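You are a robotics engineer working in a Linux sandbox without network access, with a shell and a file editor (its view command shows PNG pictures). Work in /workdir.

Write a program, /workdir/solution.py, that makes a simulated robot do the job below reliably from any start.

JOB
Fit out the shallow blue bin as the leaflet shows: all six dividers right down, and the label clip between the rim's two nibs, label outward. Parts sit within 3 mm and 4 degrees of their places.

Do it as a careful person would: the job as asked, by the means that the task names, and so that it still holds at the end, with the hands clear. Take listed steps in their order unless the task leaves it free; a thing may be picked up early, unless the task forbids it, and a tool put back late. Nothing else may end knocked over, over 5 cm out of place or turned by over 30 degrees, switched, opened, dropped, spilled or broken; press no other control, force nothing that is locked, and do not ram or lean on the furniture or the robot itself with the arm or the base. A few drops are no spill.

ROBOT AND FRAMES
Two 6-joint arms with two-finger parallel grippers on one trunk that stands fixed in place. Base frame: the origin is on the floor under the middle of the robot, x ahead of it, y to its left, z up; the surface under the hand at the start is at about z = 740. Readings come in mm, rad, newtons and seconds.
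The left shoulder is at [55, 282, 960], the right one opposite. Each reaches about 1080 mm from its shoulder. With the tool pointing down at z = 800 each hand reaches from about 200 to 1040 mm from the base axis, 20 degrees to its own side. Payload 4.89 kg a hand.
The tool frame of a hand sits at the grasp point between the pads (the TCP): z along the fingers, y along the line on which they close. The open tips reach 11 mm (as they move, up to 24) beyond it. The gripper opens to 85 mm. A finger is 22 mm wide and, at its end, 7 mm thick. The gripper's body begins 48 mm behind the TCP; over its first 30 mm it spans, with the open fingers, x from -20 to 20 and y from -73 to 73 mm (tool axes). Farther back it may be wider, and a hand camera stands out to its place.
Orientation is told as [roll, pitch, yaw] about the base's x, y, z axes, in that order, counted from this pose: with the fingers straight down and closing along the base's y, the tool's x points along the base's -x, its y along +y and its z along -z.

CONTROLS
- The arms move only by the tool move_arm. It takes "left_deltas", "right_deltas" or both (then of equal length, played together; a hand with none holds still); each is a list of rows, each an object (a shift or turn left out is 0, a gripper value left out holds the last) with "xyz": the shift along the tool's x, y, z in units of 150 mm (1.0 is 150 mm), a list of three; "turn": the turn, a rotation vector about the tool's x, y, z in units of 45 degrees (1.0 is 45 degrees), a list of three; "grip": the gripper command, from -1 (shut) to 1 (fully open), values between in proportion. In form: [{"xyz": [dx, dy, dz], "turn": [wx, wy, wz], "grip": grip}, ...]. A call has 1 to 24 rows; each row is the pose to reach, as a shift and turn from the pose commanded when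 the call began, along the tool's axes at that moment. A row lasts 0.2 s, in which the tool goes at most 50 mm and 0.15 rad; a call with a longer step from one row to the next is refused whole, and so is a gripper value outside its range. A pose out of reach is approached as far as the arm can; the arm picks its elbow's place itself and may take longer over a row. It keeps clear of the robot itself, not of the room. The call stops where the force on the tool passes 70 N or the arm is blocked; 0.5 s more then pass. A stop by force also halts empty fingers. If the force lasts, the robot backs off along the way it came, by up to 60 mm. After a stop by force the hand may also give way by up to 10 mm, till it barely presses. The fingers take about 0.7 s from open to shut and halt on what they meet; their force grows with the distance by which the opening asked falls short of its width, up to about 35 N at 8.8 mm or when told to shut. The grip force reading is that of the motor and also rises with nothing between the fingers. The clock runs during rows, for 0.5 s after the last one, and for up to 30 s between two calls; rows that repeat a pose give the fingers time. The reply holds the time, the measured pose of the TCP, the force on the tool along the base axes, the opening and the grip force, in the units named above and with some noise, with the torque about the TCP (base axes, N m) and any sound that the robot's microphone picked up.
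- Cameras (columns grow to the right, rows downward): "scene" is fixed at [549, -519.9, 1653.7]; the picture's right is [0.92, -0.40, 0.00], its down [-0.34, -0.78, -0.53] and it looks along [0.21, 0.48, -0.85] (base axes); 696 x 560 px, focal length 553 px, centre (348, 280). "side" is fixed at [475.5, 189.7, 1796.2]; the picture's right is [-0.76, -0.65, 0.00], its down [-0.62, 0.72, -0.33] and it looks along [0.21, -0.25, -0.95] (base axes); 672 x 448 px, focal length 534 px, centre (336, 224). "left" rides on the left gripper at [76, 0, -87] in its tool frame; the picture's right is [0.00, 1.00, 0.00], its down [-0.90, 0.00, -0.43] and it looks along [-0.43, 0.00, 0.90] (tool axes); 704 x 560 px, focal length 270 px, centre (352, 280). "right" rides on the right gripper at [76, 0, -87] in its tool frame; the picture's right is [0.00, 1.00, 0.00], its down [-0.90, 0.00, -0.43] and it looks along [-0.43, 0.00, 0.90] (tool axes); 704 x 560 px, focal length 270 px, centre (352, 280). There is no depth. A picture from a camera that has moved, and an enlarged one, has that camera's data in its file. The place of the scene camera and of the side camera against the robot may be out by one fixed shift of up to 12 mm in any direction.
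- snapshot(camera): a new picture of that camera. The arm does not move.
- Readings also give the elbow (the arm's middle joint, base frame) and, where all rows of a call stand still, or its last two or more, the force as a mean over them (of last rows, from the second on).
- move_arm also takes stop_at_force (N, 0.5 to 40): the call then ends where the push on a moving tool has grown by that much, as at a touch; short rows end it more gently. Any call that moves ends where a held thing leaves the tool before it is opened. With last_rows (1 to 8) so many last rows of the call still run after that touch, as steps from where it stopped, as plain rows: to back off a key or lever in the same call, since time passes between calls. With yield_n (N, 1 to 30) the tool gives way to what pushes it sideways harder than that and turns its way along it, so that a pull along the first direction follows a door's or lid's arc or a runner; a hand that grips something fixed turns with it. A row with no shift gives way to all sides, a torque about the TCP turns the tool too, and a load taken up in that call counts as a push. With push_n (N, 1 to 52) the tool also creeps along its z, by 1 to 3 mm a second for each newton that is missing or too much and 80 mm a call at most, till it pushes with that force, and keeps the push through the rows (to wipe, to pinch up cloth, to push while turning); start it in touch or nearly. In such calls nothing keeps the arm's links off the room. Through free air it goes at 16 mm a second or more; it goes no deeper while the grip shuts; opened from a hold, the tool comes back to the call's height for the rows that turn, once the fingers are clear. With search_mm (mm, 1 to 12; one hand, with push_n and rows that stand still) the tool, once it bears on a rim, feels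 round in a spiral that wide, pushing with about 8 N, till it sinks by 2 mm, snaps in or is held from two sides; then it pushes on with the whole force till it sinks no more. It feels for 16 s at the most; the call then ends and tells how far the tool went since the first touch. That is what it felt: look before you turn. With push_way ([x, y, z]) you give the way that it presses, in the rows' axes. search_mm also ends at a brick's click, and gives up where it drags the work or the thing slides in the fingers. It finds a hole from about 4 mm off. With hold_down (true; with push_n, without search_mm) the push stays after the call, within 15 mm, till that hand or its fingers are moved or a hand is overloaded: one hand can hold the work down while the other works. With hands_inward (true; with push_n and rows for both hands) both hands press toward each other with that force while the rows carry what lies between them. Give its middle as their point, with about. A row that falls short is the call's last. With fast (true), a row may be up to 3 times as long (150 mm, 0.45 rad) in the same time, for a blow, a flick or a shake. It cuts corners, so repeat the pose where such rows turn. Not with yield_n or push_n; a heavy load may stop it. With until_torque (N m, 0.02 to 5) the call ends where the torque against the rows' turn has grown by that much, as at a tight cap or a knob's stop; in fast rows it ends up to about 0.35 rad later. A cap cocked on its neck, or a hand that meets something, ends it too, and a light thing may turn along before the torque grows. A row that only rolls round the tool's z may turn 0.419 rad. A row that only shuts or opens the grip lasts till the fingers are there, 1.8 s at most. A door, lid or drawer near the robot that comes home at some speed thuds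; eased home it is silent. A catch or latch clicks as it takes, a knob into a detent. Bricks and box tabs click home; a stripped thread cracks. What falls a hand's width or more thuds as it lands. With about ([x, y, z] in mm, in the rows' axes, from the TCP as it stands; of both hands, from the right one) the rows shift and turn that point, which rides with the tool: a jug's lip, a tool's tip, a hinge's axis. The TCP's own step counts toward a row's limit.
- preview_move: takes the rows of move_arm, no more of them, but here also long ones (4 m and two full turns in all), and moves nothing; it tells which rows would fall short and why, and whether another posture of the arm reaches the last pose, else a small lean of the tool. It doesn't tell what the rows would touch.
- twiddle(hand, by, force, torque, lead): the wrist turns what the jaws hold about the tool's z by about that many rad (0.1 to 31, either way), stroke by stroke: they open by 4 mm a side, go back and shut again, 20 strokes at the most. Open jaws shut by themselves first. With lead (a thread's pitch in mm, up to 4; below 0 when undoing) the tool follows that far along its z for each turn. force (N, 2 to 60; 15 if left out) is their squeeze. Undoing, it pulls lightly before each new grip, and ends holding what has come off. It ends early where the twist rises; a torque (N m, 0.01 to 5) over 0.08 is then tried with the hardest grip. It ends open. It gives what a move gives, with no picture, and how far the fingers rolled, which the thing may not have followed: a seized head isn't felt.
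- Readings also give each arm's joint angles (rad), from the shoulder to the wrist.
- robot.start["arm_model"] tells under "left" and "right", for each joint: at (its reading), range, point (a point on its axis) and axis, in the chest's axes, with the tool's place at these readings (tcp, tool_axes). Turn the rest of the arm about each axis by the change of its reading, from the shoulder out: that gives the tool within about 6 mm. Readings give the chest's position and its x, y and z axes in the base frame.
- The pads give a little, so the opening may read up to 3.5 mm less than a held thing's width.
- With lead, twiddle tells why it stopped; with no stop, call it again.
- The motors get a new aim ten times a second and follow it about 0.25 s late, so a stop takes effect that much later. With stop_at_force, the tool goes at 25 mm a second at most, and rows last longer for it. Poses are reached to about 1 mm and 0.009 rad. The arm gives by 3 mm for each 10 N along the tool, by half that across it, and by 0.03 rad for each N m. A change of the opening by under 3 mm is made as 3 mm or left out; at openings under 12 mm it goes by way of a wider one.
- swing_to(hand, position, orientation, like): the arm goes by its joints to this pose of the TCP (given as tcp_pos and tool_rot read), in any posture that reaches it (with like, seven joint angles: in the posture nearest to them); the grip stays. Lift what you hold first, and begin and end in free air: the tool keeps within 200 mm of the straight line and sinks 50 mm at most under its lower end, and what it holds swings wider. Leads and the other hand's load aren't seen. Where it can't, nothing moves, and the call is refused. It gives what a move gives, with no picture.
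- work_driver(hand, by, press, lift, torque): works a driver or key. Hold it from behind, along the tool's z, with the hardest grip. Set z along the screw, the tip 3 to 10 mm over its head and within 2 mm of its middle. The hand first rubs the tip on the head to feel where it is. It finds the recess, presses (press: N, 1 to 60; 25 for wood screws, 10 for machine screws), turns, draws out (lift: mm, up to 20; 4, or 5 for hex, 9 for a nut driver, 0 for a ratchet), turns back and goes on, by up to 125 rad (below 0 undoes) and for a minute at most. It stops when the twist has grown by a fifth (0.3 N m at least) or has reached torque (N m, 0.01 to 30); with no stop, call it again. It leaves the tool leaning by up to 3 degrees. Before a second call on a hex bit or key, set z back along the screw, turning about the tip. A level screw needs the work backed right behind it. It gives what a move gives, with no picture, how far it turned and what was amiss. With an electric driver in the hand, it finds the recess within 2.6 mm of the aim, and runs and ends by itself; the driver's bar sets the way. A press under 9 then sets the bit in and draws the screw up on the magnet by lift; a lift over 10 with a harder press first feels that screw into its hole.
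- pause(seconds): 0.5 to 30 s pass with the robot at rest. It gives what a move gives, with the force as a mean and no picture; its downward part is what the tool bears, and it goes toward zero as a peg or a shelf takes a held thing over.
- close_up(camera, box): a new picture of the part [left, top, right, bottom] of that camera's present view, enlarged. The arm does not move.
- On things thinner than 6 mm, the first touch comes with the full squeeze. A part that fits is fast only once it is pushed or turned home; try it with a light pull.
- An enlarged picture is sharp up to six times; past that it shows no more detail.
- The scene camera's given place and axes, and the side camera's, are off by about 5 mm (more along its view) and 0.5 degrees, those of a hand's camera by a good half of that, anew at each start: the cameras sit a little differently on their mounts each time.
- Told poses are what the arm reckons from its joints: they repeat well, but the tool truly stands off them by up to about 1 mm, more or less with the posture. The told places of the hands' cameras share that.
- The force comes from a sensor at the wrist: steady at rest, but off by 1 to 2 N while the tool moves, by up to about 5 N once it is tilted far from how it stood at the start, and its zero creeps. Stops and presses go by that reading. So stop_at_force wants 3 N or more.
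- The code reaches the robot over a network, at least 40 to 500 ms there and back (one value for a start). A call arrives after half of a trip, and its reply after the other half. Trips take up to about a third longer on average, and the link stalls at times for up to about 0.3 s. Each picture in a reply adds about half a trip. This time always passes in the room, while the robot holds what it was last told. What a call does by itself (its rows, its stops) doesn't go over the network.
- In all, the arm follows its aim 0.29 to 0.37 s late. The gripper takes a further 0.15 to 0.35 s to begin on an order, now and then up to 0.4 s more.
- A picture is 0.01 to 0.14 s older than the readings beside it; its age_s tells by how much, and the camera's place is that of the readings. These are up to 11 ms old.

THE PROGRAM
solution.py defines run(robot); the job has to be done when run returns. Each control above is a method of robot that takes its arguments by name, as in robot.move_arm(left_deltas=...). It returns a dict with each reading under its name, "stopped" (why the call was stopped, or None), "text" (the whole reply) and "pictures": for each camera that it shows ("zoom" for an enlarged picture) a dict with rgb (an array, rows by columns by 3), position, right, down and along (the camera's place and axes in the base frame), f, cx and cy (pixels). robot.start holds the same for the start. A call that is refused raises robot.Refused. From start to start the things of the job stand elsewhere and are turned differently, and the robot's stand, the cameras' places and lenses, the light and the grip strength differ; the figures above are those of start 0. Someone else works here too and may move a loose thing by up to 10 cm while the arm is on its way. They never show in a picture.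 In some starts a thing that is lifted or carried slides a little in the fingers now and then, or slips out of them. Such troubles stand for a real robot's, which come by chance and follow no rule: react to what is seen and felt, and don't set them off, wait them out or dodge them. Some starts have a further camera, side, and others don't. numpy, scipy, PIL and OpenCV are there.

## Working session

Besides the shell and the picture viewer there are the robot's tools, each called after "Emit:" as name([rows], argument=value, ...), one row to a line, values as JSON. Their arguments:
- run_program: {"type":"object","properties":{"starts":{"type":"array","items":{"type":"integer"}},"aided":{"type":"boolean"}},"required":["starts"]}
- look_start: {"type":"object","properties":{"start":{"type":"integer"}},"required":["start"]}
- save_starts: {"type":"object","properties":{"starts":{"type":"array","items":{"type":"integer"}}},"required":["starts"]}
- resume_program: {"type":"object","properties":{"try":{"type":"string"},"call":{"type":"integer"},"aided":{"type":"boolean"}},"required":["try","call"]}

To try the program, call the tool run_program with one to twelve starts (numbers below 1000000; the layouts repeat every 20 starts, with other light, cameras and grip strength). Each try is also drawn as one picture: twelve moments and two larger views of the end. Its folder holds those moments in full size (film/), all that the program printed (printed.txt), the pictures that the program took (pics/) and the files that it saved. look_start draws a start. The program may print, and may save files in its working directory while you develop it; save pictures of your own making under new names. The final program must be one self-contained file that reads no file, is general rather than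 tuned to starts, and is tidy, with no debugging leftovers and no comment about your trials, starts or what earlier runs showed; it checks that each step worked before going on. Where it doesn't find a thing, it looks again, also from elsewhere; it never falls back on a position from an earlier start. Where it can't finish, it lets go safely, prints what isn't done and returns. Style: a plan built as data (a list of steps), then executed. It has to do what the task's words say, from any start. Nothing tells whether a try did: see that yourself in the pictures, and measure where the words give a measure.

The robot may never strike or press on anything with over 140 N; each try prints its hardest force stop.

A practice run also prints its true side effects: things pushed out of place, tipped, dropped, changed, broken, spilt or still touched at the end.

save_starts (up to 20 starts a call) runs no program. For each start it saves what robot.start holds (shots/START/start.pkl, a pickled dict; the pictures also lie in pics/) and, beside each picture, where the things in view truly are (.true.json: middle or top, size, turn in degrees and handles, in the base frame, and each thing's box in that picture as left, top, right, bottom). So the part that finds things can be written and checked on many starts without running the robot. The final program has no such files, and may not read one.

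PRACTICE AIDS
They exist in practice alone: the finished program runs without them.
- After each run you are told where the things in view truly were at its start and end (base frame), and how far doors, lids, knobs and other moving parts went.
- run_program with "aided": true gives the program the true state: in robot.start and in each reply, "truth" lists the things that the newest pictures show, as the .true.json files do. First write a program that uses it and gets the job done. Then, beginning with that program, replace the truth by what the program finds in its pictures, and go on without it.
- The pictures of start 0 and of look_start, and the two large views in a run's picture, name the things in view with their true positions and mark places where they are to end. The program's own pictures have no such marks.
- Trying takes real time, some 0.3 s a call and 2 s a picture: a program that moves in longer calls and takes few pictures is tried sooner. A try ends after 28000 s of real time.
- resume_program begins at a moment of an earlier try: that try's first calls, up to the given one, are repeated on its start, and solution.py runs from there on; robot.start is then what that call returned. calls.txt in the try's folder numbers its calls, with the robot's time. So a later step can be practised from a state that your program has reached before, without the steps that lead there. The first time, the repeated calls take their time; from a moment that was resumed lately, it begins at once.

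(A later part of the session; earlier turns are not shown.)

```bash
cd /workdir && sed -n 1,520p solution.py
```

```text
"""Fits out the kitting bin: two long dividers, four short ones across them, then the label clip.

Lengths are in mm and angles in rad. A pose is a 4 x 4 matrix in the base frame unless it is said otherwise.
"""
from contextlib import suppress
from dataclasses import dataclass
from functools import cached_property, lru_cache
from itertools import combinations, product

import cv2
import numpy as np
from scipy.spatial.transform import Rotation

DEG = np.pi / 180
X, Y, Z = np.eye(3)
TABLE = 740


class Trouble(Exception):
    """An attempt did not work."""


class NoViewpoint(Trouble):
    """A hand cannot get its camera to look at a place."""


class Missing(Trouble):
    """A part is nowhere to be found, so that further attempts are in vain."""


class Lost(Trouble):
    """A thing is no longer where it was thought to be."""

    def __init__(self, thing, how):
        super().__init__(f"the {thing.shape.name} {how}")
        self.thing = thing


# ---------------------------------------------------------------- poses

def pose(position=(0, 0, 0), turn=(0, 0, 0)):
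    """Poses from positions and rotation vectors, singly or in stacks."""
    position, turn = np.broadcast_arrays(np.asarray(position, float), np.asarray(turn, float))
    out = np.zeros(position.shape[:-1] + (4, 4))
    out[..., :3, :3] = Rotation.from_rotvec(turn.reshape(-1, 3).copy()).as_matrix().reshape(turn.shape + (3,))
    out[..., :3, 3] = position
    out[..., 3, 3] = 1
    return out


def turned(axis, angle):
    return pose(turn=np.multiply.outer(angle, axis))


def upright(x, y, z, yaw):
    return pose(np.stack(np.broadcast_arrays(x, y, z), -1), np.multiply.outer(yaw, Z))


def raised(frame, height):
    return pose(np.multiply.outer(height, Z)) @ frame


def backed(tool, distance):
    return tool @ pose(np.multiply.outer(distance, -Z))


def inverse(frame):
    return np.linalg.inv(frame)


def combined(outer, inner):
    """Every pose of one stack, taken on by every pose of another."""
    return (outer[:, None] @ inner).reshape(-1, 4, 4)


def carry(frame, points):
    """Points given in a frame, or in each of a stack of frames, seen from outside it."""
    return points @ np.swapaxes(frame[..., :3, :3], -1, -2) + frame[..., None, :3, 3]


def turn_of(frame):
    return Rotation.from_matrix(frame[..., :3, :3]).as_rotvec()


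def heading_of(vectors):
    return np.arctan2(vectors[..., 1], vectors[..., 0])


def yaw_of(frame):
    return heading_of(frame[..., :3, 0])


def wrap(angle, period=2 * np.pi):
    return (angle + period / 2) % period - period / 2


def length(vectors):
    return np.sqrt(dot(vectors, vectors))


def dot(a, b):
    return np.einsum("...i,...i->...", a, b)


def unit(vectors):
    return vectors / np.maximum(length(vectors), 1e-9)[..., None]


def swing(a, b):
    """The smallest turn that takes direction a to direction b."""
    axis = np.cross(a, b)
    return pose(turn=unit(axis) * np.arctan2(length(axis), dot(a, b))[..., None])


def grid(*axes):
    return np.stack(np.meshgrid(*axes, indexing="ij"), -1).reshape(-1, len(axes)).astype(float)


def straight(start, goal, step):
    """Evenly spaced poses after start, up to goal."""
    change = inverse(start) @ goal
    shift, turn = change[:3, 3], turn_of(change)
    count = int(max(length(shift) / step, length(turn) / (0.003 * step))) + 1
    shares = np.arange(1, count + 1)[:, None] / count
    return start @ pose(shares * shift, shares * turn)


FINGERS_DOWN = turned(Y, np.pi)


# ---------------------------------------------------------------- the things of the job

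WOOD, GREY, GLARE, BLUE, YELLOW, RED = 1, 2, 4, 8, 16, 32  # a pixel may pass for several
RIM_HEIGHT, RIM_WIDTH, FLOOR_HEIGHT, NIB_PLACE = 72, 8, 4, 22.5
SHORT_PLACES, LONG_PLACES = (-85.2, -28.4, 28.4, 85.2), (-30.7, 30.7)
HALF_TURNS = pose(turn=np.pi * np.array([0 * X, X, Y, Z]))
QUARTER_TURNS = pose(turn=Rotation.create_group("O").as_rotvec())


@dataclass(eq=False)
class Shape:
    name: str
    colour: int
    boxes: np.ndarray  # solid boxes: lower and upper corner
    edges: np.ndarray  # samples along the edges: place, direction, and the normals of the two faces
    skin: np.ndarray  # places that show the colour
    lookalikes: np.ndarray  # moves that leave the outline much the same
    sides: np.ndarray = None  # level edges by which a standing shape is found, as pairs of ends
    bare: bool = False  # whether only its outline against other colours is to be matched
    printed: bool = False  # whether it bears lines and pictures that could pass for parts

    @cached_property
    def balls(self):
        """Small balls over the faces of the boxes."""
        centres = []
        for low, high in self.boxes:
            inset = np.minimum(1.5, (high - low) / 2)
            spans = zip(low + inset, high - inset)
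            lattice = grid(*(np.linspace(a, b, int(np.ceil((b - a) / 12)) + 1) for a, b in spans))
            centres.append(lattice[np.minimum(lattice - low, high - lattice).min(1) < 1.6])
        return np.c_[np.concatenate(centres), np.full(sum(map(len, centres)), 1.5)]


@dataclass(eq=False)
class Thing:
    shape: Shape
    pose: np.ndarray

    @property
    def centre(self):
        return self.pose[:3, 3]

    @property
    def balls(self):
        return place_balls(self.pose, self.shape.balls)

    def gap(self, balls):
        """The least distance to a set of balls, or to each of a stack of sets."""
        local = carry(inverse(self.pose), balls[..., :3])
        least = np.inf
        for low, high in self.shape.boxes:
            beyond = np.maximum(low - local, local - high)
            deepest = np.maximum(np.maximum(beyond[..., 0], beyond[..., 1]), beyond[..., 2])
            least = np.minimum(least, length(np.maximum(beyond, 0)) + np.minimum(deepest, 0))
        return (least - balls[..., 3]).min(-1)


def edge(start, end, normal, other_normal, spacing):
    start, end = np.array(start, float), np.array(end, float)
    count = max(1, round(length(end - start) / spacing))
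    return [(start + (k + 0.5) / count * (end - start), unit(end - start), normal, other_normal) for k in range(count)]


def face_edges(corners, normal, spacing, hollow=False):
    """The edges round a face, or round a hole in one, whose sides stand square to it."""
    corners = np.array(corners, float)
    following = np.roll(corners, -1, 0)
    sense = np.sign(np.cross(corners, following).sum(0) @ normal) * (-1 if hollow else 1)
    return [sample for a, b in zip(corners, following) if length(b - a) > 4.5
            for sample in edge(a, b, normal, sense * unit(np.cross(b - a, normal)), spacing)]


def drawn(edges):
    """The same edges as mere lines on their first face, seen only where that face is."""
    return [(place, direction, normal, unit(normal + 0.01 * other)) for place, direction, normal, other in edges]


def rectangle(half_x, half_y, z):
    return [(-half_x, -half_y, z), (half_x, -half_y, z), (half_x, half_y, z), (-half_x, half_y, z)]


def two_sides(half_x, half_y, z):
    return np.array(rectangle(half_x, half_y, z), float)[[[0, 1], [1, 2]]]


def mirrored(box, axis):
    return [box, np.sort(np.multiply(box, 1 - 2 * axis), 0)]


def bin_shape():
    """Origin under the middle, x along the length, the nibs on the wall at -y."""
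    def rim(half_x, half_y, hollow):
        samples = face_edges(rectangle(half_x, half_y, RIM_HEIGHT), Z, 10, hollow)
        return [(place, direction, wall, top) for place, direction, top, wall in samples]

    edges = rim(149.8, 99.8, False) + drawn(rim(142, 92, True)) + face_edges(rectangle(149.8, 99.8, 7), -Z, 10)
    boxes = ([((-150, -100, 0), (150, 100, FLOOR_HEIGHT))]
             + mirrored(((142, -100, 0), (150, 100, RIM_HEIGHT)), X)
             + mirrored(((-150, 92, 0), (150, 100, RIM_HEIGHT)), Y))
    walls = grid(np.linspace(-143, 143, 7), np.linspace(-93, 93, 5), [10, 68])
    walls = walls[(np.abs(walls[:, :2]) > (142, 92)).any(1)]
    return Shape("bin", BLUE, np.array(boxes, float), np.array(edges), walls, HALF_TURNS[:1],
                 two_sides(150, 100, RIM_HEIGHT), bare=True)


def divider_shape(name, colour, half, slots, slotted):
    """Origin in the middle, x along the length, z up; the slots open toward z * slotted."""
    outline = [(half, 30), (half, -30), (-half, -30), (-half, 30)]
    for x in slots:
        outline += [(x - 1.9, 30), (x - 1.9, 0), (x + 1.9, 0), (x + 1.9, 30)]
    edges = [sample for side in (-1, 1)
             for sample in face_edges([(x, 1.5 * side, z * slotted) for x, z in outline], side * Y, 14)]
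    skin = grid(np.linspace(10 - half, half - 10, 2 * len(slots) + 2), [0], [-25, 0, 25])
    return Shape(name, colour, np.array([((-half, -1.5, -30), (half, 1.5, 30))]), np.array(edges), skin,
                 np.concatenate([pose(k * (slots[1] - slots[0]) * X) @ HALF_TURNS[:2] for k in (0, -1, 1, -2, 2)]))


def clip_shape():
    """Origin in the middle, x along the rim, the opening downward, the label at -y."""
    outside = [(-8.5, -16.5), (-8.5, 16.5), (8.5, 16.5), (8.5, -16.5)]
    inside = [(-4.3, -16.5), (-4.3, 13.5), (4.3, 13.5), (4.3, -16.5)]
    edges = drawn(face_edges([(x, -8.5, z) for x, z, _ in rectangle(17, 12, 0)], -Y, 5, hollow=True))
    for side in (-1, 1):
        end = face_edges([(20 * side, y, z) for y, z in outside], side * X, 5)
        end += drawn(face_edges([(20 * side, y, z) for y, z in inside], side * X, 3, hollow=True))
        edges += [sample for sample in end if sample[0][2] > -16.4]
        for z in (-16.5, 16.5):
            edges += edge((-20, 8.5 * side, z), (20, 8.5 * side, z), side * Y, np.sign(z) * Z, 5)
        edges += drawn(edge((-20, 5.8 * side, -16.5), (20, 5.8 * side, -16.5), -Z, -side * Y, 5))
    skin = grid([-18.5, 0, 18.5], [-7.5, 7.5], [-15, 15])
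    boxes = [((-20, -8.5, -16.5), (20, 8.5, 16.5))]
    return Shape("label clip", RED, np.array(boxes), np.array(edges), skin, QUARTER_TURNS)


def rack_shape(name, half_x, half_y):
    """Origin under the middle, x along the dividers that it takes."""
    boxes = [((-half_x, -half_y, 0), (half_x, half_y, 4))] + mirrored(((48, -half_y, 0), (64, half_y, 24)), X)
    skin = grid(np.linspace(4 - half_x, half_x - 4, 6), np.linspace(4 - half_y, half_y - 4, 6), [5])
    edges = face_edges(rectangle(half_x, half_y, 4), Z, 10)
    return Shape(name, GREY, np.array(boxes, float), np.array(edges), skin, HALF_TURNS[:1],
                 two_sides(half_x, half_y, 4))


def leaflet_shape():
    """Origin under the middle of the lower edge; the sheet leans back toward +x. It is solid as a flight of steps."""
    up, front = np.array([np.sin(28 * DEG), 0, np.cos(28 * DEG)]), np.array([-np.cos(28 * DEG), 0, np.sin(28 * DEG)])
    corners = [rise * up + y * Y + 3 * Z for y, rise in ((-210, 0), (210, 0), (210, 297), (-210, 297))]
    skin = [rise * up + y * Y + 3 * Z for y, rise in grid(np.linspace(-204, 204, 10), np.linspace(6, 291, 7))
            if abs(y) > 200 or not 10 < rise < 285]
    boxes = [((z * up[0] / up[2] - 6, -214, 0), (193, 214, z + 33.2)) for z in np.arange(8) * 33.2]
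    edges = face_edges(corners, front, 16)
    return Shape("leaflet", GREY, np.array(boxes), np.array(edges), np.array(skin), HALF_TURNS[:1],
                 np.reshape(corners, (2, 2, 3)), printed=True)


BIN, CLIP, LEAFLET = bin_shape(), clip_shape(), leaflet_shape()
LONG = divider_shape("long divider", GREY, 141, SHORT_PLACES, 1)
SHORT = divider_shape("short divider", YELLOW, 91, LONG_PLACES, -1)
LONG_RACK = rack_shape("long dividers' rack", 78, 45)
SHORT_RACK = rack_shape("short dividers' rack", 78, 92)
RACKS = {LONG: LONG_RACK, SHORT: SHORT_RACK}


@dataclass(eq=False)
class Seat:
    name: str
    shape: Shape
    places: np.ndarray  # the right poses of the part, in the bin's frame
    push: float  # N


SEATS = ([Seat(f"long divider {k}", LONG, upright(0, y, FLOOR_HEIGHT + 30, (0, np.pi)), 15)
          for k, y in enumerate(LONG_PLACES, 1)]
         + [Seat(f"short divider {k}", SHORT, upright(x, 0, FLOOR_HEIGHT + 30, (-np.pi / 2, np.pi / 2)), 15)
            for k, x in enumerate(SHORT_PLACES, 1)]
         + [Seat("label clip", CLIP, upright(0, -96, RIM_HEIGHT - 13.5, (0,)), 28)])


# ---------------------------------------------------------------- arms

FULLY_OPEN = 85
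LOW_HEIGHT = 40  # over the table: clear of the racks
SAFE_HEIGHT = 102  # clear of everything but the leaflet
CARRY_HEIGHT = 122  # clear even if the load sinks in the fingers
SAG = 35  # by how much it may sink
GIVE = 0.45  # mm by which the hand stays behind its aim for each N
TOOL_LENGTH = 242
UPPER_ARM, FOREARM, WRIST_ASIDE, WRIST_AHEAD = 425, 392, 134, 100


def tip_reach(opening):
    """How far the fingertips stand beyond the TCP."""
    return np.sqrt(57.15 ** 2 - (opening / 2 - 5.1) ** 2) - 32.8


@lru_cache(maxsize=None)
def hand_balls(opening):
    """The hand as balls (x, y, z, radius) in the tool frame."""
    half, tip = opening / 2, tip_reach(opening)
    finger = [(x, half + 3.5, tip - z, 3.5) for x in (-7.5, 0, 7.5) for z in np.arange(3.5, 38, 6.2)]
    finger += [(0, half + 6.5, tip - z, 6.5) for z in (12, 20, 28, 36)]
    for x, share in product((-1, 1), np.linspace(0, 1, 4)):
        finger.append((7 * x, half + 25 + share * (35 - half), tip - 50 - share * 44, 9))
        finger.append((10 * x, half + 9 + share * (4 - half), tip - 46 - share * (tip + 22), 8))
    body = [(0, 0, -68, 20), (0, 22, -82, 20), (0, -22, -82, 20), (22, 0, -112, 16),
            (80, 0, -100, 22), (52, 0, -115, 13), (-38, 0, -102, 24)]
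    body += [(0, 0, z, 41) for z in (-130, -160, -190)]
    return np.array(finger + [(x, -y, z, r) for x, y, z, r in finger] + body, float)


def place_balls(frames, balls):
    centres = carry(frames, balls[:, :3])
    return np.concatenate([centres, np.broadcast_to(balls[:, 3:], centres.shape[:-1] + (1,))], -1)


def headroom(balls):
    return (balls[..., 2] - balls[..., 3]).min(-1) - TABLE


def ball_gap(a, b):
    """The least distance between two sets of balls; the first may be a stack of sets."""
    squares = dot(a[..., :3], a[..., :3])[..., None] + dot(b[:, :3], b[:, :3]) - 2 * a[..., :3] @ b[:, :3].T
    return (np.sqrt(np.maximum(squares, 0)) - a[..., 3:] - b[:, 3]).min((-1, -2))


class Arm:
    """One arm: what it can reach, the room it takes, and its moves."""

    def __init__(self, robot, side):
        self.robot, self.side = robot, side
        self.sign = 1 if side == "left" else -1
        self.base = np.add(robot.start["chest position"], robot.start["arm_model"][side]["point"][0])
        self.home = pose((450, 440 * self.sign, TABLE + 280)) @ FINGERS_DOWN
        self.partner = self.held = self.held_at = None
        self.read(robot.start)
        self.aim, self.asked_opening = self.pose, self.opening

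    def read(self, reply):
        turn = Rotation.from_euler("xyz", reply[f"{self.side}_tool_rot"]).as_rotvec()
        self.pose = pose(reply[f"{self.side}_tcp_pos"], turn) @ FINGERS_DOWN
        self.opening = reply[f"{self.side}_opening"]
        if self.held:
            self.held.pose = self.pose @ self.held_at

    @property
    def pinches(self):
        """Whether the fingers have halted on something."""
        return self.opening > self.asked_opening + 1

    def hold(self, thing):
        self.held, self.held_at = thing, inverse(self.pose) @ thing.pose

    def posture(self, tools, spare=0):
        """For tool poses: the joints' places from the wrist to the shoulder, and whether the arm gets there."""
        axis = tools[..., :3, 2]
        wrist = tools[..., :3, 3] - TOOL_LENGTH * axis
        out = wrist - self.base
        heading = heading_of(out) + self.sign * np.arcsin(WRIST_ASIDE / np.maximum(length(out[..., :2]), WRIST_ASIDE))
        across = np.stack([-np.sin(heading), np.cos(heading), 0 * heading], -1)
        ahead = unit(np.cross(axis, across))
        middle = wrist - WRIST_AHEAD * ahead
        forearm_end = middle + self.sign * WRIST_ASIDE * across
        span, chord = length(forearm_end - self.base), unit(forearm_end - self.base)
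        along = (span ** 2 + UPPER_ARM ** 2 - FOREARM ** 2) / (2 * span)
        rise = np.sqrt(np.maximum(UPPER_ARM ** 2 - along ** 2, 0))
        elbow = self.base + along[..., None] * chord + rise[..., None] * np.cross(chord, across)
        inward = -self.sign * WRIST_ASIDE * across
        reached = ((span < UPPER_ARM + FOREARM - 7 - spare) & (span > 300) & (np.abs(dot(axis, across)) < 0.93)
                   & (dot(tools[..., :3, 0], ahead) < np.cos(12 * DEG)) & (axis[..., 2] < -0.2))
        return np.stack([wrist, middle, forearm_end, elbow, elbow + inward, self.base + inward], -2), reached

    def reaches(self, tools, spare=0):
        return self.posture(tools, spare)[1]

    def link_balls(self, tools):
        joints = self.posture(tools)[0]
        balls = []
        for link, (count, radius) in enumerate(((2, 62), (2, 62), (7, 55), (2, 75), (6, 65))):
            for share in np.arange(count) / count:
                centre = (1 - share) * joints[..., link, :] + share * joints[..., link + 1, :]
                balls.append(np.concatenate([centre, np.full(centre.shape[:-1] + (1,), radius)], -1))
        return np.stack(balls, -2)

    def balls(self, tools, opening=None):
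        hand = hand_balls(round(self.opening if opening is None else opening))
        return np.concatenate([place_balls(tools, hand), self.link_balls(tools)], -2)

    def loaded_balls(self, tools, opening=None):
        if not self.held:
            return self.balls(tools, opening)
        return np.concatenate([self.balls(tools), place_balls(tools @ self.held_at, self.held.shape.balls)], -2)

    def lifted(self, tool, height=SAFE_HEIGHT):
        """The pose raised, if need be, till the hand and its load are that high over the table."""
        return raised(tool, max(0, height - headroom(self.loaded_balls(tool, 20))))

    def between(self, start, goal, shares):
        """Poses on the line from start to goal, spinning the way round that the wrist allows."""
        ends = []
        for tool in (start, goal):
            lean = swing(-Z, tool[:3, 2])
            joints = self.posture(tool)[0]
            ahead = lean[:3, :3].T @ (joints[0] - joints[1])
            heading = heading_of(ahead)
            spin = heading + wrap(yaw_of(inverse(lean) @ tool @ FINGERS_DOWN) - heading)
            ends.append(np.r_[tool[:3, 3], turn_of(lean), spin])
        mix = ends[0] + np.outer(shares, ends[1] - ends[0])
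        return pose(mix[:, :3], mix[:, 3:6]) @ turned(Z, mix[:, 6]) @ FINGERS_DOWN

    def route(self, stations, step):
        """One pose a row from the present aim through the stations."""
        legs = []
        for start, goal in zip([self.aim] + list(stations), stations):
            probe = self.between(start, goal, np.linspace(0, 1, 9))
            angle = 8 * length(turn_of(inverse(probe[:-1]) @ probe[1:])).max()
            count = int(max(length(goal[:3, 3] - start[:3, 3]) / step, angle / 0.135)) + 1
            legs.append(self.between(start, goal, np.arange(1, count + 1) / count))
        return np.concatenate(legs)

    def follow(self, path, opening=None, rest=0, **options):
        """Moves through the poses; tells whether something stopped the hand."""
        path = list(path) + [path[-1]] * rest
        for first in range(0, len(path), 24):
            changes = inverse(self.aim) @ np.array(path[first:first + 24])
            rows = [{"xyz": (c[:3, 3] / 150).tolist(), "turn": (turn_of(c) / (45 * DEG)).tolist()} for c in changes]
            if opening is not None:
                rows[0]["grip"], self.asked_opening = float(2 * opening / FULLY_OPEN - 1), opening
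            reply = self.robot.move_arm(**{f"{self.side}_deltas": rows}, **options)
            self.read(reply)
            self.partner.read(reply)
            self.aim = self.pose if reply["stopped"] or first + 24 >= len(path) else self.aim @ changes[-1]
            for arm in (self, self.partner):
                if arm.held and (not arm.pinches or "left the tool" in reply["text"]):
                    thing, arm.held = arm.held, None
                    raise Lost(thing, "slipped out of the fingers")
            if reply["stopped"]:
                return True
        return False

    def move(self, goal, step=30, **options):
        return self.follow(straight(self.aim, goal, step), **options)

    def feel(self, goal, force=5):
        """Creeps toward a pose; tells whether the hand met something on the way."""
        return self.move(goal, step=5, stop_at_force=force)

    def settle(self, goal):
        """Goes to a pose close by in free air, and takes out what the arm falls short of it."""
        for _ in range(2):
            self.move(goal, step=15, rest=2)
            miss = inverse(goal) @ self.pose
            if length(miss[:3, 3]) < 0.8 and length(turn_of(miss)) < 0.004:
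                break

    def press_down(self, force):
        """Pushes downward with that force, then eases off."""
        self.follow([self.aim] * 8, push_n=force, push_way=(-self.aim[2, :3]).tolist())
        self.move(raised(self.aim, GIVE * force), step=5, rest=1)

    def grip(self, opening):
        self.follow([self.aim], opening, rest=2)


# ---------------------------------------------------------------- pictures

DIRECTIONS = 12


def told_pose(picture):
    axes = np.transpose([picture["right"], picture["down"], picture["along"]])
    return pose(picture["position"], Rotation.from_matrix(axes).as_rotvec())


class Camera:
    """What is learned about a camera as its pictures come in."""

    def __init__(self, picture, arm=None):
        self.arm, self.focus, self.size = arm, picture["f"], np.array(picture["rgb"].shape[1::-1])
        self.mount = inverse(arm.pose) @ told_pose(picture) if arm else told_pose(picture)
        self.correction = np.eye(4)  # from the told pose to the true one
        self.glare = 0  # the share of its latest pictures that was over-exposed
        self.wood = np.array([[38, 0.25, 20]])  # samples of the table's hue, saturation and chroma

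    def box_around(self, target, radius):
        """The part of the present view that shows a ball."""
        seen = carry(inverse(self.arm.pose @ self.mount if self.arm else self.mount), target[None])[0]
        size = self.size * np.clip(2 * radius * self.focus / seen[2] / self.size[1], 1 / 6, 1)
        corner = np.clip(seen[:2] * self.focus / seen[2] + (self.size - size) / 2, 0, self.size - size)
        return np.r_[corner, corner + size].tolist()
```

```bash
cd /workdir && sed -n 521,1000p solution.py
```

```text
    def classify(self, rgb):
        """A colour class for each pixel. Yellow and grey are told from the wood by how this camera shows it."""
        smooth = cv2.GaussianBlur(rgb, (0, 0), 0.8).astype(np.float32) / 255
        hue, saturation, value = cv2.split(cv2.cvtColor(smooth, cv2.COLOR_RGB2HSV))
        light, a, b = cv2.split(cv2.cvtColor(smooth, cv2.COLOR_RGB2Lab))
        chroma = np.hypot(a, b)
        warm = (hue > 15) & (hue < 70)
        yellow = warm & (hue > 36) & ((b > 40) | ((saturation > 0.7) & (b > 14)))
        plain = warm & ~yellow & (chroma > 9) & (light > 40) & (value < 0.98)
        self.wood = np.r_[self.wood, np.c_[hue[plain], saturation[plain], chroma[plain]][::400]]
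        wood_hue, wood_saturation, wood_chroma = np.median(self.wood, 0)
        classes = (GREY + GLARE * (light > 96) + BLUE * ((b < -5) & (light > 60))).astype(np.uint8)
        self.glare += (np.mean(light > 96) - self.glare) / 4
        classes[warm & (chroma > 0.62 * wood_chroma)] = WOOD
        yellow |= warm & (hue > wood_hue + 7) & (chroma > 1.45 * wood_chroma)
        yellow |= warm & (hue > 35) & (saturation > 0.1 + 1.5 * wood_saturation) & (b > 14)
        classes[yellow] = YELLOW
        classes[(hue > 195) & (hue < 255) & (saturation > 0.28) & (b < -9)] = BLUE
        classes[(hue > 170) & (hue < 225) & (saturation > 0.12) & (value > 0.96)] = BLUE
        classes[((hue < 16) | (hue > 335)) & (saturation > 0.33) & (a > 9)] = RED
        return classes


def find_edges(rgb):
    """Edge pixels as (column, row), their exact places and their normals."""
    smooth = cv2.GaussianBlur(rgb.astype(np.float32), (0, 0), 0.8)
    red, green, blue = cv2.split(smooth)
    layers = cv2.merge([(red + green + blue) / 3, (red - green) * 0.7, ((red + green) / 2 - blue) * 0.7])
    dx, dy = cv2.Sobel(layers, -1, 1, 0), cv2.Sobel(layers, -1, 0, 1)
    xx, xy, yy = dot(dx, dx), dot(dx, dy), dot(dy, dy)
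    angle = np.arctan2(2 * xy, xx - yy) / 2
    strength = np.sqrt((xx + yy + np.hypot(xx - yy, 2 * xy)) / 2)
    nx, ny = np.cos(angle), np.sin(angle)
    floor = max(2.2 * float(np.median(strength[::4, ::4])), 12)
    slopes = (strength * nx).astype(np.int16), (strength * ny).astype(np.int16)
    thin = cv2.Canny(*slopes, floor, 1.6 * floor, L2gradient=True)
    rows, columns = np.add(np.nonzero(thin[3:-3, 3:-3]), 3)
    pixels, normals = np.c_[columns, rows], np.c_[nx[rows, columns], ny[rows, columns]]
    sideways = (np.abs(normals[:, 0]) > np.abs(normals[:, 1])).astype(int)
    profile = np.array([strength[rows + k * (1 - sideways), columns + k * sideways] for k in range(-3, 4)])
    before, peak, after = profile[2:5]
    shift = np.clip((after - before) / np.maximum(2 * (2 * peak - before - after), 1e-3), -0.7, 0.7)
    exact = pixels + 0.5 + shift[:, None] * np.c_[sideways, 1 - sideways]
    sharp = profile.min(0) < 0.55 * peak
    return pixels[sharp], exact[sharp], normals[sharp]


class View:
    """A picture, with where it was taken from and what hides parts of it."""

    def __init__(self, camera, picture, robot_balls):
        self.camera, self.rgb = camera, np.ascontiguousarray(picture["rgb"])
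        self.told, self.wobble = told_pose(picture), np.eye(4)
        self.focus, self.middle = picture["f"], np.array([picture["cx"], picture["cy"]])
        self.size = np.array(self.rgb.shape[1::-1])
        self.classes = camera.classify(self.rgb)
        self.edges = find_edges(self.rgb)
        self.robot_depth = self.draw_robot(robot_balls)
        self.hide_behind([])

    @property
    def pose(self):
        return self.told @ self.camera.correction @ self.wobble

    def pixels(self, seen):
        return seen[..., :2] * (self.focus / np.maximum(seen[..., 2:], 1)) + self.middle

    def project(self, points):
        seen = carry(inverse(self.pose), points)
        return self.pixels(seen), seen[..., 2]

    def at(self, image, pixels):
        scale = image.shape[1] / self.size[0]
        columns = np.clip(pixels[..., 0] * scale, 0, image.shape[1] - 1).astype(int)
        rows = np.clip(pixels[..., 1] * scale, 0, image.shape[0] - 1).astype(int)
        return image[rows, columns]

    def shows(self, pixels, depth):
        in_width, in_height = (np.abs(pixels[..., k] - half) < half - 4 for k, half in enumerate(self.size / 2))
        return in_width & in_height & (depth > 20) & (depth < self.at(self.depth, pixels) - 1.5)

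    def rays(self, stride):
        rows, columns = np.mgrid[stride / 2:self.size[1]:stride, stride / 2:self.size[0]:stride]
        return np.dstack([(columns - self.middle[0]) / self.focus, (rows - self.middle[1]) / self.focus,
                          np.ones_like(rows)]).astype(np.float32)

    def draw_robot(self, balls):
        rays = unit(self.rays(4))
        depth = np.full(rays.shape[:2], 1e5, np.float32)
        for centre, radius in zip(carry(inverse(self.pose), balls[:, :3]), balls[:, 3] + 3):
            if length(centre) > radius + 25 and centre[2] > 0:
                covered = rays @ unit(centre).astype(np.float32) > np.sqrt(1 - (radius / length(centre)) ** 2)
                depth[covered] = np.minimum(depth[covered], centre[2] - radius)
        return cv2.resize(depth, tuple((self.size // 2).tolist()), interpolation=cv2.INTER_NEAREST)

    def hide_behind(self, things, claimed=None):
        """Notes how far one sees before these things or the robot are met.

        If a colour is claimed, their edges in that colour and their print are blanked too.
        """
        depth = np.full(self.robot_depth.shape, 1e5, np.float32)
        owner = np.zeros(depth.shape, np.uint8)
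        rays = self.rays(2)
        for number, thing in enumerate(things, 1):
            eye = (inverse(thing.pose) @ self.pose).astype(np.float32)
            for box in thing.shape.boxes.astype(np.float32):
                corners = self.project(carry(thing.pose, grid(*box.T)))[0] / 2
                left, top = np.maximum(corners.min(0), 0).astype(int)
                right, bottom = np.maximum(corners.max(0) + 2, 0).astype(int)
                window = np.s_[top:bottom, left:right]
                enter, leave = 0, 1e5
                for axis in range(3):
                    slope = rays[window] @ eye[axis, :3] + 1e-9
                    one, two = (box[0, axis] - eye[axis, 3]) / slope, (box[1, axis] - eye[axis, 3]) / slope
                    enter, leave = np.maximum(enter, np.minimum(one, two)), np.minimum(leave, np.maximum(one, two))
                hit = (enter < leave) & (enter < depth[window])
                depth[window][hit] = 0 if claimed and thing.shape.printed else enter[hit]
                owner[window][hit] = number * (thing.shape.colour == claimed)
        depth[cv2.morphologyEx(owner, cv2.MORPH_GRADIENT, np.ones((3, 3))) > 0] = 0
        self.depth = np.minimum(depth, self.robot_depth)

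    def evidence(self, colour, points):
        """1 where a point shows the colour, -1 where it shows another, 0 where it is hidden or in the glare."""
        pixels, depth = self.project(points)
        mask = cv2.dilate(self.classes & colour, np.ones((3, 3)))
        glaring = self.at(self.classes, pixels) & GLARE > 0
        return np.where(self.at(mask, pixels), 1, glaring - 1) * self.shows(pixels, depth)

    def lined_with(self, colour, side, steps=(1, 2, 3)):
        """Which edge pixels have the colour on that side of them."""
        _, exact, across = self.edges
        beside = np.array([self.at(self.classes, exact - side * k * across) for k in steps])
        return (beside & colour).any(0)

    def lines(self, colour):
        """The straight edges of that colour, each as the two rays to its ends."""
        whole, exact, across = self.edges
        free = (self.lined_with(colour, 1) | self.lined_with(colour, -1)) & (self.at(self.depth, exact) > 120)
        whole, exact, across = whole[free], exact[free], across[free]
        sketch = np.zeros(self.classes.shape, np.uint8)
        sketch[whole[:, 1], whole[:, 0]] = 1
        seeds = cv2.HoughLinesP(sketch, 1, DEG, 14, minLineLength=16, maxLineGap=3)
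        seeds = np.zeros((0, 2, 2)) if seeds is None else seeds.reshape(-1, 2, 2) + 0.5
        unused, found = np.ones(len(exact), bool), []
        for start, end in seeds[np.argsort(-length(seeds[:, 1] - seeds[:, 0]))]:
            middle, along = (start + end) / 2, unit(end - start)
            for _ in range(3):
                normal = np.array([-along[1], along[0]])
                near = np.nonzero((np.abs((exact - middle) @ normal) < 1.2) & (np.abs(across @ normal) > 0.92))[0]
                near = near[np.argsort(exact[near] @ along)]
                runs = np.split(near, np.nonzero(np.diff(exact[near] @ along) > 0.045 * self.focus)[0] + 1)
                run = min(runs, key=lambda run: length(exact[run] - middle).min(initial=1e3))
                if unused[run].sum() < max(10, len(run) / 2):
                    break
                middle = exact[run].mean(0)
                along = np.linalg.eigh(np.cov(exact[run].T))[1][:, 1]
            else:
                unused[run] = False
                found.append(middle + np.outer((exact[run[[0, -1]]] - middle) @ along, along))
        return self.directions(np.reshape(found, (-1, 2, 2)))

    def directions(self, pixels):
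        flat = (pixels - self.middle) / self.focus
        return unit(np.concatenate([flat, np.ones_like(flat[..., :1])], -1)) @ self.pose[:3, :3].T

    def on_level(self, rays, height):
        eye = self.pose[:3, 3]
        return eye + rays * (height - eye[2]) / np.minimum(rays[..., 2:], -1e-3)

    def nearest_edges(self, shape, pixels, normals):
        """The nearest edges that run about the same way and have the shape's colour behind the normal."""
        _, exact, across = self.edges
        direction = np.round(heading_of(normals) * DIRECTIONS / (2 * np.pi)).astype(int)
        columns, rows = (np.clip(pixels[..., k], 0, self.size[k] - 1).astype(int) for k in (0, 1))
        nearest = edge_index(self, shape.colour, shape.bare)[rows, columns, direction % DIRECTIONS]
        return exact[nearest], across[nearest]


@lru_cache(maxsize=6)
def edge_index(view, colour, bare):
    """For each pixel and direction, the nearest edge pixel at which the colour ends in that direction."""
    whole, _, across = view.edges
    lined = {side: view.lined_with(colour, side) & ~(bare & view.lined_with(colour, -side, (3, 4))) for side in (-1, 1)}
    index = np.zeros(view.classes.shape + (DIRECTIONS,), np.min_scalar_type(len(whole)))
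    for k, angle in enumerate(np.arange(DIRECTIONS) * 2 * np.pi / DIRECTIONS):
        agreement = across @ (np.cos(angle), np.sin(angle))
        chosen = np.nonzero((lined[1] & (agreement > 0.87)) | (lined[-1] & (agreement < -0.87)))[0]
        if len(chosen):
            blank = np.ones(view.classes.shape, np.uint8)
            blank[whole[chosen, 1], whole[chosen, 0]] = 0
            labels = cv2.distanceTransformWithLabels(blank, cv2.DIST_L2, 3, labelType=cv2.DIST_LABEL_PIXEL)[1]
            index[..., k] = chosen[labels - 1]
    return index


# ---------------------------------------------------------------- fitting shapes to pictures

LOOSE = np.array([30, 30, 30, 0.4, 0.4, 0.4])
ON_TABLE = np.array([30, 30, 1e-3, 1e-6, 1e-6, 0.3])
MOUNT_PLAY = np.array([3, 3, 3, 0.006, 0.006, 0.006])
ARM_PLAY = np.array([0.3, 0.3, 0.3, 0.0006, 0.0006, 0.0006])


class Match:
    """How the edge samples of a shape, in each of some poses, lie against the edges in a view."""

    def __init__(self, view, shape, poses, gate, stride=1):
        self.places, directions, *faces = np.swapaxes(shape.edges[::stride], 0, 1)
        relative = inverse(view.pose) @ poses
        self.axes = relative[:, :3, :3]
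        eye = inverse(relative)[:, :3, 3]
        one, two = (eye @ face.T - dot(face, self.places) for face in faces)
        self.seen = carry(relative, self.places)
        across = np.cross(self.seen, directions @ np.swapaxes(self.axes, 1, 2))[..., :2]
        outward = np.sign(one * dot(np.cross(*faces), directions))
        self.normals = unit(across) * outward[..., None]
        pixels = view.pixels(self.seen)
        facing = one * two < 0 if shape.bare else (one > 0) | (two > 0)
        self.visible = facing & view.shows(pixels, self.seen[..., 2])
        self.outline = self.visible & (one * two < 0)
        self.scale = view.focus / np.maximum(self.seen[..., 2], 20)
        nearest, their_normals = view.nearest_edges(shape, pixels, self.normals)
        self.miss = dot(pixels - nearest, self.normals)
        distance = np.maximum(np.abs(self.miss), length(pixels - nearest) - 1) / (gate * self.scale + 1)
        parallel = np.abs(dot(their_normals, self.normals)) > (0.94 if gate < 3 else 0.8)
        self.support = np.maximum(1 - distance ** 2, 0) ** 2 * (parallel & self.visible)
        self.weight = self.support * np.where(self.outline, 1, 0.3) / (0.5 + 0.3 * self.scale) ** 2

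    def pull(self):
        """How the miss changes as a sample moves along the camera's axes."""
        depthwise = -dot(self.normals, self.seen[..., :2]) / np.maximum(self.seen[..., 2], 20)
        return np.concatenate([self.normals, depthwise[..., None]], -1) * self.scale[..., None]

    def by_thing(self):
        pull = self.pull() @ self.axes
        return np.concatenate([pull, np.cross(self.places, pull)], -1)

    def by_camera(self):
        return -np.concatenate([self.pull(), np.cross(self.seen, self.pull())], -1)


def refine(shape, poses, views, freedom, gates, stride=1):
    """Draws each pose toward the edges in the views, looking ever less far for them."""
    for gate in gates:
        normal, pulled = np.diag((gate / freedom) ** 2), 0
        for view in views:
            match = Match(view, shape, poses, gate, stride)
            slopes = match.by_thing()
            weighted = np.swapaxes(slopes * match.weight[..., None], 1, 2)
            normal, pulled = normal + weighted @ slopes, pulled - weighted @ match.miss[..., None]
        step = np.linalg.solve(normal, pulled)[..., 0]
        poses = poses @ pose(step[:, :3], step[:, 3:])
    return poses


def judge(shape, poses, views, gate=0.8, stride=1):
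    """For each pose: a score, the share of its outline that is found, and the share of its skin in its colours."""
    skin = carry(poses, shape.skin)
    found = outline = creases = right = 0
    wrong = 10 * (skin[..., 2] < TABLE - 3).sum(1)
    for view in views:
        match = Match(view, shape, poses, gate, stride)
        found += (match.support * match.outline).sum(1)
        creases += (match.support * ~match.outline).sum(1)
        outline += match.outline.sum(1)
        evidence = view.evidence(shape.colour, skin)
        right += (evidence > 0).sum(1)
        wrong += (evidence < 0).sum(1)
    score = stride * (found + 0.5 * creases - 0.3 * outline) - wrong
    return score, found / np.maximum(outline, 12), right / np.maximum(right + wrong, 1)


def adjust(freedoms, views, gates=(2, 1.5, 1, 0.7, 0.7), calibrate=False):
    """Fits things and the views' poses together; with calibrate, also how the cameras sit on their mounts."""
    unknowns = [(thing, "pose", freedom) for thing, freedom in freedoms.items()]
    unknowns += [(view, "wobble", ARM_PLAY * (1 if calibrate else 3)) for view in views]
    if calibrate:
        unknowns += [(camera, "correction", MOUNT_PLAY) for camera in {view.camera for view in views}]
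    columns = {owner: 6 * k + np.arange(6) for k, (owner, _, _) in enumerate(unknowns)}
    stiffness = np.concatenate([freedom for _, _, freedom in unknowns]) ** -2.0
    rest = np.array([owner.pose if owner in freedoms else np.eye(4) for owner, _, _ in unknowns])
    for gate in gates:
        offsets = inverse(rest) @ np.array([getattr(owner, name) for owner, name, _ in unknowns])
        moved = np.c_[offsets[:, :3, 3], turn_of(offsets)].ravel()
        normal, pulled = np.diag(stiffness), -stiffness * moved
        for thing, view in product(freedoms, views):
            match = Match(view, thing.shape, thing.pose[None], gate)
            slopes = np.zeros((len(thing.shape.edges), len(moved)))
            slopes[:, columns[thing]] = match.by_thing()[0]
            for owner in (view, view.camera):
                if owner in columns:
                    slopes[:, columns[owner]] = match.by_camera()[0]
            weighted = slopes.T * match.weight[0]
            normal, pulled = normal + weighted @ slopes, pulled - weighted @ match.miss[0]
        step = np.linalg.solve(normal, pulled)
        for owner, name, _ in unknowns:
            setattr(owner, name, getattr(owner, name) @ pose(*step[columns[owner]].reshape(2, 3)))


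def edges_in_space(colour, views, low, high):
    """Straight edges within the bounds that two views may both show, as pairs of ends; the likeliest first."""
    lines = [view.lines(colour) for view in views]
    found, merits = [], []
    for one, two in combinations(range(len(views)), 2):
        eyes = views[one].pose[:3, 3], views[two].pose[:3, 3]
        rays = [bundle.reshape(-1, 2, 3) for bundle in np.broadcast_arrays(lines[one][:, None], lines[two][None])]
        planes = [unit(np.cross(bundle[:, 0], bundle[:, 1])) for bundle in rays]
        along = np.cross(*planes)
        good, along = length(along) > 0.17, unit(along)
        spans = []
        for k in (0, 1):
            ranges = (planes[1 - k] @ (eyes[1 - k] - eyes[k]))[:, None] / (dot(rays[k], planes[1 - k][:, None]) + 1e-9)
            ends = eyes[k] + ranges[..., None] * rays[k]
            good &= (ranges > 60).all(1) & (ends[..., 2] > low[2]).all(1) & (ends[..., 2] < high[2]).all(1)
            spans.append(np.sort(dot(ends, along[:, None]), 1))
        foot = ends[:, 0] - dot(ends[:, 0], along)[:, None] * along
        least, most = np.minimum(*spans), np.maximum(*spans)
        shared, whole = least[:, 1] - most[:, 0], most[:, 1] - least[:, 0]
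        ends = foot[:, None] + np.c_[least[:, 0], most[:, 1]][..., None] * along[:, None]
        good &= (shared > 20) & (whole < 300) & (ends.mean(1) > low).all(1) & (ends.mean(1) < high).all(1)
        found.append(ends[good])
        merits.append((np.abs(shared) ** 1.5 / np.sqrt(whole) * (1 - np.abs(along[:, 2])))[good])
    return np.concatenate(found)[np.argsort(-np.concatenate(merits))]


def over_table(edges, views):
    """For each edge, whether the table's wood shows on both sides of it, as far as the table is in sight there."""
    frames = upright(*edges.mean(1)[:, :2].T, TABLE, heading_of(edges[:, 1] - edges[:, 0]))
    beside = carry(frames[:, None] @ turned(Z, (0, np.pi)), grid(np.linspace(-120, 120, 6), (45, 70, 95), [0]))
    evidence = np.concatenate([view.evidence(WOOD, beside) for view in views], -1)
    return ((evidence < 0).sum(-1) < 10 + 6 * (evidence > 0).sum(-1)).all(1)


def divider_guesses(shape, edges):
    """Poses of a divider that has one of the edges as a long edge, from either end on and at any roll about it."""
    half = shape.boxes[0, 1]
    along = unit(edges[:, 1] - edges[:, 0])
    aligned = turned(Z, heading_of(along)) @ turned(Y, -np.arcsin(along[:, 2]))
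    middles = np.concatenate([pose(edges[:, 0] + half[0] * along) @ aligned,
                              pose(edges[:, 1] - half[0] * along) @ aligned])
    return combined(middles, turned(X, np.arange(0, 360, 10) * DEG)) @ pose(-half[2] * Z)


def standing_guesses(shape, views):
    """Poses of a shape that stands on the table and has one of its level sides on an edge in a view."""
    poses = []
    for view in views:
        rays = view.lines(shape.colour)
        for start, end in shape.sides:
            ends = view.on_level(rays, TABLE + start[2])
            share = length(ends[:, 1] - ends[:, 0]) / length(end - start)
            ends = ends[(share > 0.2) & (share < 1.15)]
            ends = np.concatenate([ends, ends[:, ::-1]])
            turn = turned(Z, heading_of(ends[:, 1] - ends[:, 0]) - heading_of(end - start))
            poses += [pose(ends[:, 0]) @ turn @ pose(-start), pose(ends[:, 1]) @ turn @ pose(-end)]
    return np.concatenate(poses)


def scatter(poses, copies, spread, rng):
    """The poses, and copies of them moved at random."""
    noise = rng.normal(0, 1, (len(poses) * copies, 6)) * spread
    return np.concatenate([poses, np.repeat(poses, copies, 0) @ pose(noise[:, :3], noise[:, 3:])])


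def best_of(shape, poses, views, gate, count, stride=1):
    scores = np.concatenate([judge(shape, poses[k:k + 500], views, gate, stride)[0] for k in range(0, len(poses), 500)])
    return poses[np.argsort(-scores)[:count]]


def search(shape, guesses, views, freedom, rng, gate=0.8, lookalikes=True):
    """The best fit that comes of the guesses, with the shares of its outline and skin that the views confirm."""
    variants = shape.lookalikes if lookalikes else np.eye(4)[None]
    poses = best_of(shape, guesses, views, gate + 4, 60, stride=3)
    poses = refine(shape, poses, views, freedom, (8, 5, 3, 2), stride=2)
    poses = combined(best_of(shape, poses, views, gate + 0.7, 4), variants)
    poses = refine(shape, poses, views, freedom, (5, 3, 2, 1.2))
    poses = scatter(best_of(shape, poses, views, gate + 0.4, 3), 20, freedom / 10, rng)
    poses = refine(shape, poses, views, freedom, (3, 2, 1.2, gate))
    poses = best_of(shape, best_of(shape, poses, views, gate, 1) @ variants, views, gate, 1)
    _, outline, skin = judge(shape, poses, views, gate)
    return Thing(shape, poses[0]), outline[0], skin[0]


def hide(views, things, claimed=None):
    for view in views:
        view.hide_behind(things, claimed)


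def can_rest(shape, poses, things, slack):
    """Whether a shape in these poses would touch the table or a thing without cutting into any."""
    balls = place_balls(poses, np.c_[shape.skin, np.zeros(len(shape.skin))])
    gaps = [balls[..., 2].min(-1) - TABLE] + [thing.gap(balls) for thing in things]
    return (np.min(gaps, 0) > -slack) & (np.min(gaps, 0) < 14 + slack)


def at_rest(part, others):
    """A part's pose, made exact where it was seen to lie or stand about level on the table or on a thing's floor."""
    normal = part.pose[:3, np.argmax(np.abs(part.pose[2, :3]))]
    level = pose(part.centre) @ swing(normal * np.sign(normal[2]), Z) @ pose(-part.centre) @ part.pose
    on_floor = any(other.gap(np.array([[*part.centre[:2], TABLE + 3.5, 0]])) < 0 for other in others)
    drop = headroom(place_balls(level, part.shape.balls)) - FLOOR_HEIGHT * on_floor
    settled = Thing(part.shape, raised(level, -drop))
    has_room = on_floor or all(other.gap(settled.balls) > -3 for other in others)
    if abs(normal[2]) > np.cos(6 * DEG) and drop < 3 and has_room:
        return settled.pose
    return raised(part.pose, max(0, -headroom(part.balls)))


def find_dividers(shape, count, views, low, high, known, rng):
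    """Up to so many dividers within the bounds, the plainest first."""
    found = []
    while len(found) < count:
        hide(views, known + found, shape.colour)
        edges = edges_in_space(shape.colour, views, low, high)
        possible = over_table(edges, views) & (length(edges[:, 1] - edges[:, 0]) < 2 * shape.boxes[0, 1, 0] + 15)
        guesses = divider_guesses(shape, edges[possible][:50])
        guesses = guesses[can_rest(shape, guesses, known + found, 3)]
        if not len(guesses):
            break
        divider, outline, skin = search(shape, guesses, views, LOOSE, rng)
        witnesses = sum(judge(shape, divider.pose[None], [view])[1][0] > 0.35 for view in views)
        if outline < 0.45 or outline + skin < 1.4 or witnesses < 2:
            break
        found.append(divider)
    for divider in found:
        hide(views, [thing for thing in known + found if thing is not divider])
        guesses = scatter(divider.pose[None], 60, (2, 2, 2, 0.1, 0.01, 0.01), rng)
        divider.pose = search(shape, guesses, views, LOOSE, rng)[0].pose
    return found


def find_standing(shape, views, known, near, within, rng, gate=0.8):
    """A shape that stands on the table not far from a place, or None."""
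    hide(views, known, shape.colour)
    guesses = standing_guesses(shape, views)
    guesses = guesses[length(guesses[:, :2, 3] - near[:2]) < within]
    guesses = guesses[sum((view.evidence(shape.colour, carry(guesses, shape.skin)) > 0).sum(1) for view in views) > 5]
    if not len(guesses):
        return None
    thing, outline, skin = search(shape, guesses, views, ON_TABLE, rng, gate)
    return thing if outline > 0.35 and skin > 0.7 else None


def red_spots(views, low, high):
    """Places within the bounds where the views agree on something red, the best first."""
    spots = [np.zeros((0, 3))]
    for view in views:
        red = cv2.morphologyEx((view.classes == RED).astype(np.uint8), cv2.MORPH_CLOSE, np.ones((5, 5)))
        blobs = cv2.connectedComponentsWithStats(red)[2][1:]
        for height in TABLE + np.arange(10, 100, 6):
            places = view.on_level(view.directions(blobs[:, :2] + blobs[:, 2:4] / 2), height)
            pixels, depth = view.project(places)
            size = blobs[:, 2:4].max(1) * depth / view.focus
            spots.append(places[view.shows(pixels, depth) & (size > 12) & (size < 85)])
    spots = np.concatenate(spots)
    spots = spots[(spots > low).all(1) & (spots < high).all(1)]
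    around = spots[:, None] + grid(*[(-12, 0, 12)] * 3)
    votes = -(spots[:, 2] - TABLE) / 300
    for view in views:
        evidence = view.evidence(RED, around)
        votes += np.minimum((evidence > 0).mean(1), 0.3) * 3 - 0.5 * (evidence < 0).mean(1)
    return spots[np.argsort(-votes)][:(votes > 0.3).sum()]


def redness(view, points):
    """How red those of the points are that the view shows."""
    pixels, depth = view.project(points)
    red, green, _ = view.at(view.rgb, pixels[view.shows(pixels, depth)]).T.astype(float)
    return (red - green) / (red + green + 20)


def label_lead(clip, views):
    """Near 1 if the label is on the side where the pose has it, near -1 if not, and 0 if neither side is seen."""
    field = grid(np.linspace(-13, 13, 7), [8.5], (-7, -2, 2, 7))
    border = np.r_[grid((-18.5, 18.5), [8.5], (-12, -6, 0, 6, 12)), grid((-14, -7, 0, 7, 14), [8.5], (-14, 14))]
    lead = weight = 0
    for view, side in product(views, (-1, 1)):
        facing = side * unit(view.pose[:3, 3] - clip.centre) @ clip.pose[:3, 1]
        inner, outer = (redness(view, carry(clip.pose, points * (1, side, 1))) for points in (field, border))
        if facing > 0.15 and len(outer) > 3:
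```

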